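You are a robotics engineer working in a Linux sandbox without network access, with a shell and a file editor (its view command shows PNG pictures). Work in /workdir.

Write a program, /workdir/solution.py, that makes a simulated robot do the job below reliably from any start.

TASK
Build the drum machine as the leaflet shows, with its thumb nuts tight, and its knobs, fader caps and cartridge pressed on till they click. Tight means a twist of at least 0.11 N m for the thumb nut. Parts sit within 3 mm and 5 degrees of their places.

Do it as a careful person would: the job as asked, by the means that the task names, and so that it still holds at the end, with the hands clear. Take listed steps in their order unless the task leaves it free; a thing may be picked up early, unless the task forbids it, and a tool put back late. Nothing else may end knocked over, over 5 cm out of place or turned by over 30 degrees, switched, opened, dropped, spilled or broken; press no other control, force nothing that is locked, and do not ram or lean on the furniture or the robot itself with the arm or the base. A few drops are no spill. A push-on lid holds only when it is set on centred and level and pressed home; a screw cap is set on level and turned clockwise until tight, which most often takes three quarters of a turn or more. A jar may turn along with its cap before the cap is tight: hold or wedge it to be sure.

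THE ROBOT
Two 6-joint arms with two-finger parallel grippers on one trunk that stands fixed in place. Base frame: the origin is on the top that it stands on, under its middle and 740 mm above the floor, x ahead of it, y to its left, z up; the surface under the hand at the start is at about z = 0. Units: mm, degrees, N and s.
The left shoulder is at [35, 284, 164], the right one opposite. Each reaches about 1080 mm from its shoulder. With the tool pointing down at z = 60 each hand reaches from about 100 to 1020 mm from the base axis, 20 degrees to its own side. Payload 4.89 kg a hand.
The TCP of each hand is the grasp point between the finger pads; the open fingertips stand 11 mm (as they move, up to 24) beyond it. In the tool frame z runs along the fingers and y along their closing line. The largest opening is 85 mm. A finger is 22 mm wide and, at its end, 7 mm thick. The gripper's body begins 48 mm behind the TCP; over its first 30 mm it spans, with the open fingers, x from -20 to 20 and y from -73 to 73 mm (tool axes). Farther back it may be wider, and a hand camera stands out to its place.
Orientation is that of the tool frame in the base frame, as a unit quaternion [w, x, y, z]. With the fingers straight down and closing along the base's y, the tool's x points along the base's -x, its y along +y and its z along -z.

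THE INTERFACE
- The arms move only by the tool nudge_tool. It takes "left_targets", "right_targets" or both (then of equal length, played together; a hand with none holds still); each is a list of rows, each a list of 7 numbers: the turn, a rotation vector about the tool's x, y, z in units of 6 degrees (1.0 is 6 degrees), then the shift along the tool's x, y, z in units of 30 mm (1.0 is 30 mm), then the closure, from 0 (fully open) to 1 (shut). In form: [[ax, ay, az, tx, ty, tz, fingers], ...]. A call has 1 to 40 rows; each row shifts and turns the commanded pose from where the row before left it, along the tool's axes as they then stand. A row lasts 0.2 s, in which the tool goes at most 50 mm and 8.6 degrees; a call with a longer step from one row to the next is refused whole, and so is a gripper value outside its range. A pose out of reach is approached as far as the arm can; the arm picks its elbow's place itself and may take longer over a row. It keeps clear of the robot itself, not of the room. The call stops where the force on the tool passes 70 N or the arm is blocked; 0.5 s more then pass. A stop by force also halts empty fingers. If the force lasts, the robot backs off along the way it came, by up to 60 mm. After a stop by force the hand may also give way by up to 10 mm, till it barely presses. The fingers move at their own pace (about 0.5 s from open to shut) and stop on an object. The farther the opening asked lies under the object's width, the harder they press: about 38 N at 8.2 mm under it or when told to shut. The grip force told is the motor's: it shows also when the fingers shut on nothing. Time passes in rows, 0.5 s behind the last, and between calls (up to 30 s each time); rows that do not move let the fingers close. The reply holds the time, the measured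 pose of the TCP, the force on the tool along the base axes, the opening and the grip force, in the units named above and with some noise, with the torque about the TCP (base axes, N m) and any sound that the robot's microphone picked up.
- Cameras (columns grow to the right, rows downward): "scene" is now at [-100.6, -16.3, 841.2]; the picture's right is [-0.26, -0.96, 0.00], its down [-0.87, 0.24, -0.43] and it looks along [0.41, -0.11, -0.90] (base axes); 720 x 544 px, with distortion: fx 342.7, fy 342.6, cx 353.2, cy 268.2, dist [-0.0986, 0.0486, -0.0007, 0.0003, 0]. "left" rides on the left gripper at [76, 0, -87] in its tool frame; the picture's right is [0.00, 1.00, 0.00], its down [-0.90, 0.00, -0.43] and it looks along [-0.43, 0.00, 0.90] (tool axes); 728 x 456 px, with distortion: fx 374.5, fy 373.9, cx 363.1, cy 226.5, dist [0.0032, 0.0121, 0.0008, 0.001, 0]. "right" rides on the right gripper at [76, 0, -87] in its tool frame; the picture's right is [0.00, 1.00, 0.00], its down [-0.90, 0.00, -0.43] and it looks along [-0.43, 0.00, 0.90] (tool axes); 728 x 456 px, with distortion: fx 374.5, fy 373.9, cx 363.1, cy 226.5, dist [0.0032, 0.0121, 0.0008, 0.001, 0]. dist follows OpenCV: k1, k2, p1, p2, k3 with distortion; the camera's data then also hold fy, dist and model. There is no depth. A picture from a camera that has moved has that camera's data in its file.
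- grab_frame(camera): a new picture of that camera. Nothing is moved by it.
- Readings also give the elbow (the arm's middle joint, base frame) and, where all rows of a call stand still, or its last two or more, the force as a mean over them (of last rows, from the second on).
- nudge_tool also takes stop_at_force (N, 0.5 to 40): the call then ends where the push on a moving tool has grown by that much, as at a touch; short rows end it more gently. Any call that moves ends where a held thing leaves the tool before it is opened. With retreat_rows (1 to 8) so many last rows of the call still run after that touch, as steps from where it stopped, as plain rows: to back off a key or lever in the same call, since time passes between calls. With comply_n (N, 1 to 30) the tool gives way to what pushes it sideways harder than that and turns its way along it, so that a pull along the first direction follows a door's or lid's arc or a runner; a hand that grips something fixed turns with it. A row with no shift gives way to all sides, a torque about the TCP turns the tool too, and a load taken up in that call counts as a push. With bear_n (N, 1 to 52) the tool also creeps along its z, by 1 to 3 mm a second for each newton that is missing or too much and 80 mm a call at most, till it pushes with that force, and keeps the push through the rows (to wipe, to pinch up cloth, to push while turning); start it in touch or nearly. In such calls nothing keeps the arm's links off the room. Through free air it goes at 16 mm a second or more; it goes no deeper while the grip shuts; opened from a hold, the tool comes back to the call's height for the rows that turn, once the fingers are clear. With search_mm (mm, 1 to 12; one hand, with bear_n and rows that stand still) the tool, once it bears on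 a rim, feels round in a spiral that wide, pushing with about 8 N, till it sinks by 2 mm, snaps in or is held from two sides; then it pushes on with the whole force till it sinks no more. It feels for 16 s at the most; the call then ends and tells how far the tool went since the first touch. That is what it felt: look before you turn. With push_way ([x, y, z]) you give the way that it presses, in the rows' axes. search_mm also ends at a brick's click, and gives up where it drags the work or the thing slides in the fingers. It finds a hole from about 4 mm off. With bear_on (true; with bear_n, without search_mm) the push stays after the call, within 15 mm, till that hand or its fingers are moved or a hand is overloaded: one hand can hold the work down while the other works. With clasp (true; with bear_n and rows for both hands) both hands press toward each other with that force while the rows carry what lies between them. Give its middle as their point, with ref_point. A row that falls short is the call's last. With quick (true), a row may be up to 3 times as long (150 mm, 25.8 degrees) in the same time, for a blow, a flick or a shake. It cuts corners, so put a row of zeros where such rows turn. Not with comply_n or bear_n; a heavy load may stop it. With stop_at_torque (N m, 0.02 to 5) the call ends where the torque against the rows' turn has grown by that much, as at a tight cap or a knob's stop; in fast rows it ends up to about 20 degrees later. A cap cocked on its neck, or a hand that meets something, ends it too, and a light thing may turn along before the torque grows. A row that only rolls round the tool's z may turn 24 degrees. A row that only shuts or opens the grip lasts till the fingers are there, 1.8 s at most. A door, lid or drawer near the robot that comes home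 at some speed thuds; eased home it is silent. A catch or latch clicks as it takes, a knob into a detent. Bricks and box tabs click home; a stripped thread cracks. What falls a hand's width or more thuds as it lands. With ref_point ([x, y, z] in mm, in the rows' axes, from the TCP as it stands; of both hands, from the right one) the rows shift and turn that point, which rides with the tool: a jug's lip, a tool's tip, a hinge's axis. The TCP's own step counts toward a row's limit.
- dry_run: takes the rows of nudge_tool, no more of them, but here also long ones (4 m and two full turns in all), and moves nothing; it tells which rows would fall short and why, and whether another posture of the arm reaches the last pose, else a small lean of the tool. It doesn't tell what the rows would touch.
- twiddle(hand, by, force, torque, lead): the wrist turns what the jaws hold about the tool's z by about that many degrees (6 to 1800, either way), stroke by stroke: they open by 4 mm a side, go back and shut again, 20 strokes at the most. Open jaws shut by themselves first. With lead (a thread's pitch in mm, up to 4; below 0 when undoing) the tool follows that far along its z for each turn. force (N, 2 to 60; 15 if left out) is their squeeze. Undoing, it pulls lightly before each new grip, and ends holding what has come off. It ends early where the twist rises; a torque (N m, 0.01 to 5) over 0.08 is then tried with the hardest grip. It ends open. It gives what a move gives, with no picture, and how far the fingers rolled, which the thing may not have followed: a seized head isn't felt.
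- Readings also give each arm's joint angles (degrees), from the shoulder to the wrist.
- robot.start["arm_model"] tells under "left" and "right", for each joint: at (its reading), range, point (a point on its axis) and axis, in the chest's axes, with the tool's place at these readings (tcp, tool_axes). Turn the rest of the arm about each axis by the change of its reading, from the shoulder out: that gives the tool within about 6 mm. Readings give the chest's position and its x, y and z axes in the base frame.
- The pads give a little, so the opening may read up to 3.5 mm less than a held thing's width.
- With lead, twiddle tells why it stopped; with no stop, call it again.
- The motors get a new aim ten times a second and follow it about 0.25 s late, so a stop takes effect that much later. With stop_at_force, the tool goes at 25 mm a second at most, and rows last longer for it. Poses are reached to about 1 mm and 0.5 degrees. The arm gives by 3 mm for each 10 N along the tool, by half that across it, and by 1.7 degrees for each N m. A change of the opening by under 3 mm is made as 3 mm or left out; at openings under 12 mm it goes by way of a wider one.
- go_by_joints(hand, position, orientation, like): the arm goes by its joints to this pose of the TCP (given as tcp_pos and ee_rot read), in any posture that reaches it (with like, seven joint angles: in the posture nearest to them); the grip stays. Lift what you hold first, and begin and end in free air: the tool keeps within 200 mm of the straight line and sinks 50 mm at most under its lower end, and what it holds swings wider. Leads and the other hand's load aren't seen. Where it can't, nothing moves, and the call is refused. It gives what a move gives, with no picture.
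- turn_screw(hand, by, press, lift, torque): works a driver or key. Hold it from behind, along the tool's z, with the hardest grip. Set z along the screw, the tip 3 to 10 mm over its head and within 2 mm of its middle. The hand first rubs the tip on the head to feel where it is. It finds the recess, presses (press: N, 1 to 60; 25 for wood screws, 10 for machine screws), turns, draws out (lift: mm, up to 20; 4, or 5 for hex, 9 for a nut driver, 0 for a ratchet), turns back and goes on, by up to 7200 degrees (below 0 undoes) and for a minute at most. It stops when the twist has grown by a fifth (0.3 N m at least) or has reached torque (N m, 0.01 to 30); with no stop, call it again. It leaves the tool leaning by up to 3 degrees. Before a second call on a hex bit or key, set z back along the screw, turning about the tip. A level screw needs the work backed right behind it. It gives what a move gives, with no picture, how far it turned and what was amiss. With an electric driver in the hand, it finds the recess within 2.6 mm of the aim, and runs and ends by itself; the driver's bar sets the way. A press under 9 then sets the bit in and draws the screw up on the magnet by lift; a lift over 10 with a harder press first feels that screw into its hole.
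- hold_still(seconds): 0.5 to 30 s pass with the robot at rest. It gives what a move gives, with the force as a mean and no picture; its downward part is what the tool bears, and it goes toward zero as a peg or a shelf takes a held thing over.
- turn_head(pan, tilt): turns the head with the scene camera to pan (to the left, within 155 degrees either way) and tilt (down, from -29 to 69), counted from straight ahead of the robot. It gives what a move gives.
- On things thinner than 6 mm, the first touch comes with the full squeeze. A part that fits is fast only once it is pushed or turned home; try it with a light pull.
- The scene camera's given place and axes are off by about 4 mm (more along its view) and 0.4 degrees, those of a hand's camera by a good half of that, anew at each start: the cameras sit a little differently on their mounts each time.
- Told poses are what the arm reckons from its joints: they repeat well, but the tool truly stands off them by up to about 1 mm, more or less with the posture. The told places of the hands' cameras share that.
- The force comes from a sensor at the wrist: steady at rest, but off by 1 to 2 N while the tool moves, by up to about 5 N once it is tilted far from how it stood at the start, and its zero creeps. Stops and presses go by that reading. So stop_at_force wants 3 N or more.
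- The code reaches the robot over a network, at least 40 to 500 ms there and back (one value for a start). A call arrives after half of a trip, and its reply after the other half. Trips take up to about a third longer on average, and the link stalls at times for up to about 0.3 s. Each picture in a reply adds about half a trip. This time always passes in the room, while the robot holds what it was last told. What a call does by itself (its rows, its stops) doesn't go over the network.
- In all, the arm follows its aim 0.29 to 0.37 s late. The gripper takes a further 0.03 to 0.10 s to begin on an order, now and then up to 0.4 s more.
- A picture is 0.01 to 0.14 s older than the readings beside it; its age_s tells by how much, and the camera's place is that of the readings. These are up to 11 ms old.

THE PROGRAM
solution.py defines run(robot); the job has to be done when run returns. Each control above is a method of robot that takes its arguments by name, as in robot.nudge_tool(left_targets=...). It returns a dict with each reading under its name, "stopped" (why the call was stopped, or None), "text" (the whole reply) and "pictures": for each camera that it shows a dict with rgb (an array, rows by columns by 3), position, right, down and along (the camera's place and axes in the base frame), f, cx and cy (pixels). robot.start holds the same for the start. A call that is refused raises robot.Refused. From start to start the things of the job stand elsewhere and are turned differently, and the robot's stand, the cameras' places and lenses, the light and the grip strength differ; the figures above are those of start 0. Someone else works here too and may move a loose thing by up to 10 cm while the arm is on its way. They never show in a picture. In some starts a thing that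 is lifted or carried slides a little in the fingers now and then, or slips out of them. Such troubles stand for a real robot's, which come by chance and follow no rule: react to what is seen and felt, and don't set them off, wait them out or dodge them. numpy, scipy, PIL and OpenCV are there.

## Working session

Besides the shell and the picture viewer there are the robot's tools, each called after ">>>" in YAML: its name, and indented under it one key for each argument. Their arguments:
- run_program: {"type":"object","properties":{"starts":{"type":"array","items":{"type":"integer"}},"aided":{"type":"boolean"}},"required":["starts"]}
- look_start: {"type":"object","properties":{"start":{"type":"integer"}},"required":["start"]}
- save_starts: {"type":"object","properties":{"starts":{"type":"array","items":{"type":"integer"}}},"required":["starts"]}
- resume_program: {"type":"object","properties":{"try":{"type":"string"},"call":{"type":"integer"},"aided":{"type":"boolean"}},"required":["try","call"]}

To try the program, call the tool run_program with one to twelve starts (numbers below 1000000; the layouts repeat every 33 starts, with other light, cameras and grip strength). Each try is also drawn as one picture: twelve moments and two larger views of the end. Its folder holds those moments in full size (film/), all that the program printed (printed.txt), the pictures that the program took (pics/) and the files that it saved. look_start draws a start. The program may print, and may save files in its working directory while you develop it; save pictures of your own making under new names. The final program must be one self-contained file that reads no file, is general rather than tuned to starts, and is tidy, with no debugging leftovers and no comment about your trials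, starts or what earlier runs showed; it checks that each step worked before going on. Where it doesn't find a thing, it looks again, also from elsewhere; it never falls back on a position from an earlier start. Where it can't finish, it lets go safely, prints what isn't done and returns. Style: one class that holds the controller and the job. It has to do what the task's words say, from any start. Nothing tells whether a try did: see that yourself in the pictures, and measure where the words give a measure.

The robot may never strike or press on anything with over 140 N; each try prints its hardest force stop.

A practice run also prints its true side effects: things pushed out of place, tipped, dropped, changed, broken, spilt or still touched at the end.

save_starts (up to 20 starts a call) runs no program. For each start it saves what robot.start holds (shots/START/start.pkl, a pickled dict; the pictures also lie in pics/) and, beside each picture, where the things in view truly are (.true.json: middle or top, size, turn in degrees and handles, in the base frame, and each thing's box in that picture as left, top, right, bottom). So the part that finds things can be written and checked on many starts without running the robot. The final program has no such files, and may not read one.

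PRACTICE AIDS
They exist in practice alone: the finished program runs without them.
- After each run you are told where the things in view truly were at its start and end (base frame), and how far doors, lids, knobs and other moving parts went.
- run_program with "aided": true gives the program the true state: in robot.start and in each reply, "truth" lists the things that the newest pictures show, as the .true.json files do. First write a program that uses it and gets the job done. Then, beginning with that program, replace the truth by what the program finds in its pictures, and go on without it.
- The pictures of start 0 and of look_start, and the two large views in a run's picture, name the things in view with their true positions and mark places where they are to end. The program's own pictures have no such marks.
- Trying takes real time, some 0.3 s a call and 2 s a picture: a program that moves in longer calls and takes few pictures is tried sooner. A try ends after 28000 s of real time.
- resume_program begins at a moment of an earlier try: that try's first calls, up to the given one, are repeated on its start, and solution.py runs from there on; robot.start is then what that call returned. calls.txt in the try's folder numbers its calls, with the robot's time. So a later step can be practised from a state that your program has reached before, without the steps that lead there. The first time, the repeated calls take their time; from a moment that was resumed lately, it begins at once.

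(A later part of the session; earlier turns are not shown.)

```bash
cd /workdir; for d in runs/035_*; do echo "## $d"; grep -E '^ *!(DROP|inspect|recover|pick_up|STOP|CRASH|insert|fast|fly)|END' $d/log.txt | sed 's/array//g;s/  */ /g' | cut -c1-150; done | head -230
```

```text
## runs/035_start29
 !DROP #98 yellow pad 0.0 [402. -10.3 140. 0. -0. -74.9]
 !inspect #101-107 yellow pad [376.5 -40.4 9. ] (([374. , -38. , 16.1]), 'tilt 96 low 0.3') [([372.0, -40.0, 15.0], 95)]
 !pick_up #112 right True w 39.3 41 cost 71 lean 0 -> 0 goal tilt 96
 !inspect #119-125 yellow pad [273.7 81.5 9. ] (([272.6, 83.5, 15.6]), 'tilt 95 low 0.4') [([271.0, 81.0, 15.0], 95)]
 !pick_up #130 right True w 27.1 31 cost 6 lean 25 -> 70 goal tilt 0
 !inspect #138-144 yellow pad [439.4 -2.8 9. ] (([437.8, -2.4, 12.3]), 'tilt 1 low 0.5') [([438.0, -3.0, 15.0], 0)]
 !recover #144 True t=326 cpu=17
 !DROP #175 yellow pad 1.0 [ 271.4 -160.4 140. 0. -0.3 86.5]
 !inspect #177-183 yellow pad [ 265.3 -168.3 45. ] (([ 266. , -168.2, 31.7]), 'tilt 83 low 13.7') [([268.0, -169.0, 34.0], 0)]
 !pick_up #189 right True w 27.7 31 cost 13 lean 4 -> 73 goal tilt 10
 !inspect #198-204 yellow pad [267. 90.1 9. ] (([266.4, 88.8, 15.4]), 'tilt 96 low 0.4') [([264.0, 90.0, 15.0], 95)]
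 !pick_up #209 right True w 26.7 31 cost 6 lean 25 -> 71 goal tilt 0
 !inspect #218-226 yellow pad [199.9 200.3 9. ] (([199.4, 200.4, 12.7]), 'tilt 1 low 0.8') [([199.0, 200.0, 15.0], 0)]
 !recover #226 True t=515 cpu=24
 !DROP #367 yellow nut 1.0 [401.4 -86.4 140. 0.1 -0.2 76.4]
 !inspect #369-375 yellow nut [ 391.8 -132.6 45. ] (([ 392.5, -132.6, 46.4]), 'tilt 175 low 37.3') [([393.0, -133.0, 45.0], 180)]
 !pick_up #381 right True w 19.1 19 cost 28 lean 25 -> 60 goal tilt 90
 !fly FAILED #383 right [277.4 87.1 140. 0.4 59.9 154.9] [306.8 34.7 140.2 18.6 39.3 159.9]
 !inspect #385-391 yellow nut [307.1 1.3 9. ] (([307.1, 1.3, 9.1]), 'tilt 178 low 0.4') [([307.0, 1.0, 8.0], 180)]
 !pick_up #396 right True w 19.1 19 cost 26 lean 25 -> 66 goal tilt 90
 !inspect #403-409 yellow nut [280.6 86.6 9. ] (([281.9, 85.1, 9.7]), 'tilt 93 low -0.1') [([281.0, 86.0, 10.0], 90)]
 !pick_up #415 right True w 20.1 19 cost 8 lean 25 -> 59 goal tilt 10
 !inspect #423-429 yellow nut [218.6 94.3 9. ] (([217.8, 94.1, 6.2]), 'tilt 2 low -0.6') [([218.0, 94.0, 8.0], 0)]
 !recover #429 True t=967 cpu=63
 !DROP #466 yellow nut 0.0 [241.5 17.2 140. 0. -0. -30. ]
 !inspect #470-476 yellow nut [305. -8.7 9. ] (([305.1, -9.2, 9.2]), 'tilt 177 low 0.3') [([305.0, -9.0, 8.0], 180)]
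 !pick_up #484 right False w 30.7 19 cost 26 lean 25 -> 68 goal tilt 90
 !inspect #486-492 yellow nut [303.7 -0.3 9. ] (([304.2, -0.4, 8.9]), 'tilt 177 low 0.2') []
 !pick_up #497 right True w 19.1 19 cost 26 lean 25 -> 68 goal tilt 90
 !inspect #504-510 yellow nut [320.5 6.3 9. ] (([319. , 8.3, 9.5]), 'tilt 86 low 0.2') [([319.0, 8.0, 10.0], 90)]
 !pick_up #515 right True w 19.5 19 cost 9 lean 15 -> 61 goal tilt 10
 !inspect #522-528 yellow nut [314.7 16.9 9. ] (([314.1, 16.9, 6.1]), 'tilt 2 low -0.8') [([314.0, 17.0, 8.0], 0)]
 !recover #528 True t=1353 cpu=88
 !DROP #565 yellow nut 0.7 [ 372. -207.8 140. -0. -0.1 81.4]
 !inspect #568-574 yellow nut [ 335.7 -217.1 45. ] (([ 336.2, -216.9, 46.5]), 'tilt 172 low 36.9') [([337.0, -217.0, 45.0], 180)]
 !pick_up #582 right True w 0.0 19 cost 38 lean 26 -> 61 goal tilt 90
 !inspect #584-590 yellow nut [ 329.8 -228.3 45. ] (([ 330.7, -228.5, 46.2]), 'tilt 176 low 37.1') [([331.0, -229.0, 45.0], 180)]
 !pick_up #597 left True w 19.5 19 cost 34 lean 25 -> 61 goal tilt 90
 !inspect #605-611 yellow nut [295.7 97.9 9. ] (([293.6, 96.6, 9.4]), 'tilt 86 low 0.1') [([294.0, 97.0, 10.0], 90)]
 !pick_up #617 right True w 20.1 19 cost 9 lean 25 -> 61 goal tilt 0
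 !inspect #624-630 yellow nut [460.8 -4.2 9. ] (([460. , -3.7, 6.4]), 'tilt 10 low -1.1') [([460.0, -4.0, 8.0], 0)]
 !recover #630 True t=1763 cpu=112
 !DROP #694 red knob 1.0 [ 378.2 -122.1 140. 0.2 -0.1 156.2]
 !inspect #696-702 red knob [ 396.7 -126. 45. ] (([ 393.5, -126.3, 46.7]), 'tilt 88 low 36.2') [([395.0, -125.0, 47.0], 90)]
 !pick_up #709 left True w 19.1 21 cost 21 lean 15 -> 63 goal tilt 10
 !inspect #717-723 red knob [286. 78.2 9. ] (([286.4, 78.4, 6.6]), 'tilt 1 low -0.2') [([287.0, 78.0, 9.0], 0)]
 !recover #723 True t=2261 cpu=118
 !DROP #775 green knob 0.0 [ 97.2 -123.6 140. 0. -0. -170.1]
 !inspect #779-785 green knob [ 39.2 -113.5 9. ] (([ 45.2, -113.9, 11.3]), 'tilt 84 low 0.5') []
 !pick_up #790 right True w 18.8 21 cost 12 lean 15 -> 59 goal tilt 10
 !inspect #797-803 green knob [286. 78.7 9. ] (([286.1, 79.1, 6.7]), 'tilt 1 low -0.2') []
 !recover #803 True t=2431 cpu=123
 !DROP #918 orange cartridge 1.0 [ 365.6 -298.4 140. -0.1 -0. -93.3]
 !inspect #924-930 orange cartridge [ 371.8 -308.9 45. ] None []
 !recover #964 False t=2783 cpu=133
 !inspect #1013-1019 orange cartridge [ 371.2 -307.8 45. ] None []
 !recover #1052 False t=3002 cpu=139
 !STOPPED no orange cartridge was found that a hand can carry
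END #1052 t=3002
## runs/035_start3
 !DROP #90 yellow pad 1.0 [301.8 -52.3 140. 0.1 -0. 90.7]
 !inspect #92-98 yellow pad [296.1 -52.3 45. ] (([301.9, -52.2, 26.5]), 'tilt 3 low 14.1') [([302.0, -52.0, 29.0], 0)]
 !pick_up #104 right True w 27.2 28 cost 0 lean 3 -> 0 goal tilt 0
 !inspect #112-119 yellow pad [297.7 191.6 9. ] (([295.6, 191.2, 11.9]), 'tilt 1 low 0.1') [([296.0, 191.0, 15.0], 0)]
 !recover #119 True t=268 cpu=12
 !DROP #150 yellow pad 0.8 [257.6 -53.1 140. 0.2 -0. 0.6]
 !inspect #152-158 yellow pad [253.4 -52.8 45. ] (([257. , -53.3, 27.4]), 'tilt 5 low 14.1') [([258.0, -52.0, 29.0], 0)]
 !pick_up #164 right True w 26.9 28 cost 8 lean 5 -> 0 goal tilt 0
 !inspect #172-178 yellow pad [ 461.1 -116.8 9. ] (([ 459.7, -117.2, 12.1]), 'tilt 2 low 0.0') [([460.0, -117.0, 15.0], 0)]
 !recover #178 True t=386 cpu=16
 !DROP #207 green pad 0.0 [147.8 215.8 140. 0. -0. -61.1]
 !inspect #210-218 green pad [152.3 226.1 9. ] (([151.1, 225.7, 12. ]), 'tilt 1 low 0.2') [([152.0, 226.0, 15.0], 0)]
 !recover #218 True t=464 cpu=18
 !DROP #251 green pad 0.0 [243.7 311.7 140. -0. -0. 70.8]
 !inspect #254-263 green pad [211.7 325. 9. ] (([212.5, 322.5, 15.1]), 'tilt 96 low -0.1') [([210.0, 324.0, 15.0], 95)]
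 !pick_up #268 right True w 26.9 31 cost 21 lean 1 -> 6 goal tilt 90
 !inspect #277-284 green pad [287.3 197.3 9. ] (([284.5, 195.3, 15.3]), 'tilt 96 low 0.2') [([283.0, 197.0, 15.0], 95)]
 !pick_up #289 right True w 26.9 31 cost 8 lean 25 -> 71 goal tilt 0
 !inspect #305-312 green pad [381.3 194.2 9. ] (([374.5, 193.6, 15.5]), 'tilt 97 low 0.1') [([378.0, 192.0, 15.0], 95)]
 !pick_up #317 right True w 26.9 31 cost 8 lean 25 -> 62 goal tilt 10
 !inspect #327-334 green pad [292.3 199.1 9. ] (([289.6, 198.6, 12. ]), 'tilt 1 low 0.1') [([290.0, 199.0, 15.0], 0)]
 !recover #334 True t=761 cpu=28
 !inspect #492-500 yellow nut [355.1 31.7 45. ] None []
 !inspect #505-512 yellow nut [571.1 224.5 9. ] (([571.2, 223.7, 9.3]), 'tilt 93 low -0.4') [([571.0, 223.0, 10.0], 90)]
 !pick_up #517 right True w 19.5 19 cost 9 lean 25 -> 59 goal tilt 10
 !inspect #525-532 yellow nut [288.9 200.7 9. ] (([287.4, 200. , 5.9]), 'tilt 5 low -1.2') [([288.0, 200.0, 8.0], 0)]
 !recover #532 True t=1434 cpu=48
 !DROP #591 red knob 1.0 [360.9 -7.9 140. 0.3 0.1 140.5]
 !inspect #593-599 red knob [329.8 0.8 45. ] (([332.8, 0.5, 42.8]), 'tilt 2 low 35.8') [([333.0, 1.0, 46.0], 0)]
 !pick_up #605 right True w 18.9 20 cost 8 lean 2 -> 0 goal tilt 0
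 !inspect #612-618 red knob [459.6 1. 9. ] (([460.2, 1.1, 6.2]), 'tilt 2 low -0.9') [([461.0, 1.0, 9.0], 0)]
 !recover #618 True t=1888 cpu=54
 !DROP #651 yellow knob 0.0 [ 178.7 -77.1 140. 0. -0. -170.1]
 !inspect #655-661 yellow knob [ 98.8 -98.7 9. ] (([ 98.6, -97.6, 6.5]), 'tilt 1 low -0.4') [([99.0, -97.0, 9.0], 0)]
 !recover #661 True t=1980 cpu=57
 !DROP #693 green knob 1.0 [359.9 -96.7 140. -0. -0. -79.2]
 !inspect #703-709 green knob [ 359.9 -184.8 45. ] None []
 !inspect #722-729 green knob [ 360.7 -167.7 45. ] None []
 !recover #747 False t=2174 cpu=62
 !inspect #799-805 green knob [ 359.5 -184.7 45. ] None []
 !inspect #818-825 green knob [ 360.7 -167.7 45. ] None []
 !recover #843 False t=2401 cpu=70
 !STOPPED no green knob was found that a hand can carry
 !inspect #891-897 blue knob [410.6 -3.2 9. ] None []
 !recover #936 False t=2636 cpu=91
 !STOPPED no blue knob was found that a hand can carry
 !fly FAILED #958 right [ 266.4 -177.4 140. -0.2 -0.1 90.6] [265.2 88.1 140.6 -0.2 0.3 178.4]
 !inspect #960-966 black cap [278.6 91.5 9. ] (([278.5, 91.8, 5.3]), 'tilt 173 low -2.8') []
 !pick_up #971 right True w 14.1 14 cost 50 lean 7 -> 73 goal tilt 105
 !inspect #981-988 black cap [241.8 123.5 9. ] (([240.8, 121.7, 10.9]), 'tilt 87 low -1.7') []
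 !pick_up #993 right True w 14.1 14 cost 14 lean 1 -> 67 goal tilt 20
 !inspect #1002-1009 black cap [239.5 124.6 9. ] (([238.4, 123.4, 9.2]), 'tilt 0 low -0.4') []
 !recover #1009 True t=2845 cpu=102
 !DROP #1040 black cap 1.0 [218.8 135.3 140. 0.1 65.3 149.9]
 !inspect #1043-1051 black cap [146.8 183.4 9. ] (([144.3, 184.2, 6.3]), 'tilt 91 low -0.8') []
 !pick_up #1056 right True w 24.0 24 cost 7 lean 25 -> 66 goal tilt 0
 !inspect #1064-1071 black cap [266.9 190.6 9. ] (([265.9, 189.6, 9. ]), 'tilt 1 low -0.6') []
 !recover #1071 True t=3002 cpu=108
 !DROP #1100 orange cartridge 1.0 [ 359.7 -184. 140. -0.1 0.1 91. ]
 !inspect #1102-1108 orange cartridge [ 363.6 -184.5 45. ] None []
 !recover #1149 False t=3188 cpu=112
 !inspect #1195-1201 orange cartridge [ 364. -184.3 45. ] None []
 !recover #1241 False t=3420 cpu=119
 !STOPPED no orange cartridge was found that a hand can carry
END #1241 t=3420
## runs/035_start30
 !DROP #44 red pad 0.0 [332.1 -68.9 140. 0. -0. 161.4]
 !inspect #46-52 red pad [376.3 -52.7 9. ] (([378.2, -53.8, 12. ]), 'tilt 1 low -0.0') [([380.0, -54.0, 15.0], 0)]
 !recover #52 True t=147 cpu=8
 !insert #94 pad False [-0.9 0.1 11.9] case [ 311.4 -299.1 -0.8 -89.5]
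 !inspect #97-103 red pad [ 251.1 -207.1 45. ] (([ 255.9, -207.9, 27.6]), 'tilt 3 low 15.0') [([257.0, -209.0, 29.0], 0)]
 !pick_up #109 right True w 26.9 28 cost 2 lean 3 -> 0 goal tilt 0
 !inspect #116-122 red pad [223.7 -68.3 9. ] (([225.3, -68.3, 12. ]), 'tilt 1 low 0.1') [([226.0, -68.0, 15.0], 0)]
 !recover #122 True t=318 cpu=12
 !DROP #359 yellow nut 1.0 [ 381. -429.1 140. -0.2 -0.1 -139.3]
 !inspect #361-367 yellow nut [ 375.9 -433.6 45. ] (([ 376.4, -433.4, 46.8]), 'tilt 92 low 37.2') [([375.0, -436.0, 47.0], 90)]
 !pick_up #373 right True w 19.2 19 cost 31 lean 0 -> 72 goal tilt 20
 !inspect #381-387 yellow nut [327.8 -71. 9. ] (([328.7, -70.9, 6.2]), 'tilt 5 low -1.0') [([330.0, -71.0, 8.0], 0)]
 !recover #387 True t=1220 cpu=36
 !inspect #395-401 yellow nut [327.9 -70.7 9. ] (([328.6, -70.7, 6.2]), 'tilt 3 low -0.7') [([330.0, -71.0, 8.0], 0)]
 !recover #401 True t=1257 cpu=38
 !DROP #435 yellow nut 0.6 [ 238.2 -169.6 140. 0.1 0.4 20.9]
 !inspect #438-444 yellow nut [ 251.3 -131. 9. ] (([ 252.6, -133.1, 9.4]), 'tilt 86 low 0.1') [([254.0, -133.0, 10.0], 90)]
 !pick_up #449 right True w 19.5 19 cost 19 lean 25 -> 51 goal tilt 10
 !inspect #456-462 yellow nut [327.4 -0.5 9. ] (([328. , -0.4, 5.7]), 'tilt 5 low -1.4') [([330.0, 0.0, 8.0], 0)]
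 !recover #462 True t=1569 cpu=45
 !DROP #499 red knob 1.0 [ 357.6 -206.5 140. 0.2 -0. -139.9]
 !inspect #501-507 red knob [ 386.6 -241.4 45. ] (([ 386.4, -239.9, 49.2]), 'tilt 177 low 37.4') [([387.0, -241.0, 46.0], 180)]
 !pick_up #513 right True w 19.5 21 cost 28 lean 25 -> 62 goal tilt 90
 !inspect #520-526 red knob [331.9 -73.6 9. ] (([330.7, -72.3, 10.1]), 'tilt 93 low 0.1') [([334.0, -74.0, 10.0], 90)]
 !pick_up #531 right True w 19.2 21 cost 8 lean 25 -> 58 goal tilt 10
 !inspect #538-544 red knob [392.9 0.8 9. ] (([395.4, 1. , 6. ]), 'tilt 2 low -1.0') [([397.0, 1.0, 9.0], 0)]
 !recover #544 True t=1952 cpu=60
 !DROP #641 black cap 0.0 [ 331.6 -526.9 140. 0. -25. -174.4]
 !inspect #643-649 black cap [ 317.6 -527.7 9. ] (([ 319.4, -528.3, 6.8]), 'tilt 78 low -2.0') []
 !pick_up #654 right True w 24.0 24 cost 6 lean 25 -> 53 goal tilt 0
 !inspect #661-667 black cap [326.2 -3.3 9. ] (([328.3, -3.1, 8.8]), 'tilt 1 low -0.9') []
 !recover #667 True t=2251 cpu=70
 !inspect #763-770 black cap [ 170.3 -364.1 9. ] (([ 173.5, -371.8, 6.3]), 'tilt 91 low -0.8') []
 !pick_up #777 left False w 36.0 24 cost 79 lean 25 -> 26 goal tilt 90
 !inspect #782-791 black cap [ 170.1 -364.2 9. ] (([ 173.4, -371.7, 6.7]), 'tilt 90 low -0.6') []
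 !recover #791 False t=2636 cpu=133
 !STOPPED no black cap was found that a hand can carry
 !DROP #802 orange cartridge 1.0 [ 358. -381. 140. -0.1 -0.3 90.5]
 !inspect #806-812 orange cartridge [ 364.8 -385. 45. ] None []
 !recover #849 False t=2796 cpu=137
 !inspect #893-899 orange cartridge [ 364.6 -384.9 45. ] None []
 !recover #935 False t=3038 cpu=143
 !STOPPED no orange cartridge was found that a hand can carry
END #935 t=3038
## runs/035_start31
 !DROP #63 red pad 1.0 [276.5 -99.2 140. 0.1 -0.2 178.4]
 !inspect #65-71 red pad [272. -99.6 45. ] (([275.7, -99.2, 27.7]), 'tilt 3 low 15.3') [([276.0, -99.0, 29.0], 0)]
 !pick_up #77 right True w 26.7 28 cost 1 lean 3 -> 0 goal tilt 0
 !inspect #86-94 red pad [193.6 197.9 9. ] (([194.5, 198. , 12.3]), 'tilt 2 low 0.3') [([194.0, 198.0, 15.0], 0)]
 !recover #94 True t=212 cpu=10
 !DROP #122 yellow pad 0.2 [441.3 -7.2 140. -0. -0. 94.8]
 !inspect #124-130 yellow pad [427.5 36.2 9. ] (([422.1, 34.2, 15.2]), 'tilt 95 low 0.1') [([423.0, 37.0, 15.0], 95)]
 !pick_up #135 right True w 26.7 31 cost 9 lean 15 -> 70 goal tilt 10
 !inspect #144-151 yellow pad [261.1 174.3 9. ] (([260.9, 174.5, 12.6]), 'tilt 1 low 0.8') [([260.0, 175.0, 15.0], 0)]
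 !recover #151 True t=338 cpu=14
 !DROP #182 yellow pad 0.0 [261.1 175. 140. 0. -0. 90.2]
 !inspect #186-193 yellow pad [232.9 175.3 9. ] (([234.6, 175.5, 15.4]), 'tilt 96 low 0.4') [([231.0, 176.0, 15.0], 95)]
 !pick_up #198 right True w 26.7 31 cost 6 lean 25 -> 71 goal tilt 0
 !inspect #207-214 yellow pad [259.7 174.2 9. ] (([259.3, 174.4, 12.3]), 'tilt 1 low 0.4') [([259.0, 175.0, 15.0], 0)]
 !recover #214 True t=468 cpu=19
 !DROP #242 green pad 0.0 [352.9 75.3 140. -0. -0. 121.7]
 !inspect #244-250 green pad [356.9 76.1 9. ] (([354.3, 76.5, 12.5]), 'tilt 2 low 0.4') [([354.0, 77.0, 15.0], 0)]
 !recover #250 True t=542 cpu=21
 !DROP #320 blue pad 0.2 [298.5 -59.4 140. 0. 0.1 29.4]
 !inspect #322-328 blue pad [296.2 -65.3 45. ] (([298. , -66.7, 32.3]), 'tilt 88 low 13.6') [([300.0, -67.0, 32.0], 95)]
 !pick_up #334 right True w 30.5 31 cost 73 lean 0 -> 0 goal tilt 88
 !inspect #342-349 blue pad [240.4 131.7 9. ] (([237.4, 131.4, 15.4]), 'tilt 96 low 0.3') [([239.0, 133.0, 15.0], 95)]
 !pick_up #355 right True w 26.7 31 cost 7 lean 25 -> 71 goal tilt 0
 !inspect #365-374 blue pad [371.7 135. 9. ] (([370.2, 135.1, 12.6]), 'tilt 1 low 0.6') [([370.0, 135.0, 15.0], 0)]
 !recover #374 True t=810 cpu=32
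 !DROP #460 yellow nut 1.0 [ 255.5 -321.5 140. 0.1 -0. -61.6]
 !inspect #464-472 yellow nut [ 267.8 -321.1 45. ] (([ 263.3, -320.5, 47.1]), 'tilt 96 low 37.0') [([265.0, -321.0, 47.0], 90)]
 !pick_up #478 left True w 19.7 19 cost 10 lean 25 -> 61 goal tilt 10
 !inspect #487-493 yellow nut [377. 79.4 9. ] (([375.7, 79.6, 6.3]), 'tilt 2 low -0.5') [([375.0, 80.0, 8.0], 0)]
 !recover #493 True t=1208 cpu=49
 !DROP #556 yellow nut 1.0 [261.5 -61. 140. -0.1 -0.2 38.4]
 !inspect #559-565 yellow nut [277.9 51.3 9. ] (([277.7, 51.2, 9.1]), 'tilt 176 low 0.1') [([277.0, 52.0, 8.0], 180)]
 !pick_up #570 right True w 19.7 18 cost 27 lean 25 -> 60 goal tilt 90
 !inspect #577-583 yellow nut [244.9 38.1 9. ] (([245.3, 38. , 9.8]), 'tilt 87 low 0.5') [([244.0, 38.0, 10.0], 90)]
 !pick_up #588 right True w 19.7 19 cost 8 lean 25 -> 62 goal tilt 0
 !inspect #595-601 yellow nut [378.1 79.2 9. ] (([377.4, 79.9, 6.3]), 'tilt 9 low -1.1') [([376.0, 80.0, 8.0], 0)]
 !recover #601 True t=1751 cpu=64
 !DROP #682 green knob 0.0 [ 191.6 -117.8 140. 0. -0. 90.1]
 !inspect #685-691 green knob [ 216.5 -131.7 9. ] (([ 214. , -131.8, 14.7]), 'tilt 43 low 2.8') []
 !pick_up #696 right True w 19.7 20 cost 1 lean 0 -> 43 goal tilt 0
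 !inspect #714-720 green knob [246. 43.9 9. ] (([246. , 46. , 10.6]), 'tilt 88 low 0.1') []
 !pick_up #725 right True w 19.2 21 cost 6 lean 15 -> 63 goal tilt 10
 !inspect #733-739 green knob [240.1 34.9 9. ] (([240.2, 34.6, 6.6]), 'tilt 1 low -0.3') []
 !recover #739 True t=2191 cpu=75
 !DROP #773 blue knob 0.0 [ 88.4 128.1 140. -0. -0. -70.2]
 !inspect #780-786 blue knob [ 51.5 115.5 9. ] (([ 54.6, 113.3, 10.5]), 'tilt 91 low 0.3') []
 !pick_up #791 left True w 19.2 21 cost 12 lean 0 -> 71 goal tilt 20
 !inspect #800-809 blue knob [361.5 104.7 9. ] (([362.6, 104.4, 6.6]), 'tilt 2 low -0.4') []
 !recover #809 True t=2339 cpu=80
 !DROP #879 black cap 1.0 [ 263. 82.6 140. 0.3 64.9 -119.8]
 !inspect #883-889 black cap [295. 89.8 9. ] (([296.3, 91.4, 6.3]), 'tilt 87 low -1.1') []
 !pick_up #895 left True w 24.0 24 cost 9 lean 25 -> 62 goal tilt 0
 !inspect #904-912 black cap [271.8 98.1 9. ] (([272.1, 98.4, 9.1]), 'tilt 4 low -0.8') []
 !recover #912 True t=2575 cpu=88
 !DROP #944 orange cartridge 0.0 [ 474.7 -264.8 140. -0. -0. 84.5]
 !inspect #946-952 orange cartridge [ 500. -370.9 9. ] (([ 504.1, -367. , 11.9]), 'tilt 90 low -0.1') []
 !pick_up #960 right False w 52.1 40 cost 39 lean 20 -> 70 goal tilt 20
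 !inspect #962-968 orange cartridge [ 523.6 -362.5 9. ] None []
```

```bash
cd /workdir && ls && cat build.sh && cat chk.sh && wc -l src/*.py
```

```text
__pycache__
build.sh
chk.sh
dev.py
dr.py
dry_base.pkl
e.py
e1.py
e2.py
e3.py
e4.py
e5.py
e6.py
e7.py
e8.py
ev.pkl
ev.py
fing.pkl
fitlib.py
geo.py
lib0.py
lib1.py
m1.py
m2.py
m3.py
m4.py
m5.py
m6.py
m7.py
m7b.py
mock.py
mounts.pkl
pics
runs
s1.py
s2.py
shots
solution.py
src
src_v1
src_v2
src_v3
start0
sub.py
t1.py
t10.py
t11.py
t12.py
t13.py
t14.py
t15.py
t16.py
t17.py
t18.py
t19.py
t2.py
t20.py
t21.py
t22.py
t23.py
t24.py
t25.py
t26.py
t27.py
t3.py
t4.py
t5.py
t6.py
t7.py
t8.py
t9.py
view
#!/bin/bash
# build.sh                      -> final
# build.sh dev [run:state|-] [until] [script.py]
cd /workdir
cat src/[a-g]_*.py > solution.py
if [ "$1" = dev ]; then
  cat src/x_debug.py >> solution.py
  echo "VERBOSE=${V:-0};CUT=${CUT:-70};UNTIL=${3:-99}" >> solution.py
  if [ -n "$2" ] && [ "$2" != - ]; then
    f=$(ls runs/${2%%:*}/state_${2##*:}.b64); echo "STATE='$(cat $f)'" >> solution.py
    python3 -c "import pickle,zlib,base64;print('resume','$f',pickle.loads(zlib.decompress(base64.b64decode(open('$f').read())))['n'])"
  else echo "STATE=None" >> solution.py; fi
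  [ -n "$4" ] && cat $4 >> solution.py
fi
python3 -m py_compile solution.py
#!/bin/bash
for d in runs/$1_*; do echo "## $d"; grep -E '^ *!|END|RELAY.*nut|nut.*RELAY' $d/log.txt | grep -v '!case #[0-9]* True' | cut -c1-${2:-170} | awk '/!scout/{n++;next} {if(n)print "   scouts",n;n=0;print}' | head -${3:-14}; done
   171 src/a_geom.py
    60 src/b_body.py
   247 src/c_see.py
   244 src/d_kit.py
   414 src/e_room.py
   322 src/f_robot.py
   419 src/g_job.py
   104 src/x_debug.py
  1981 total
```

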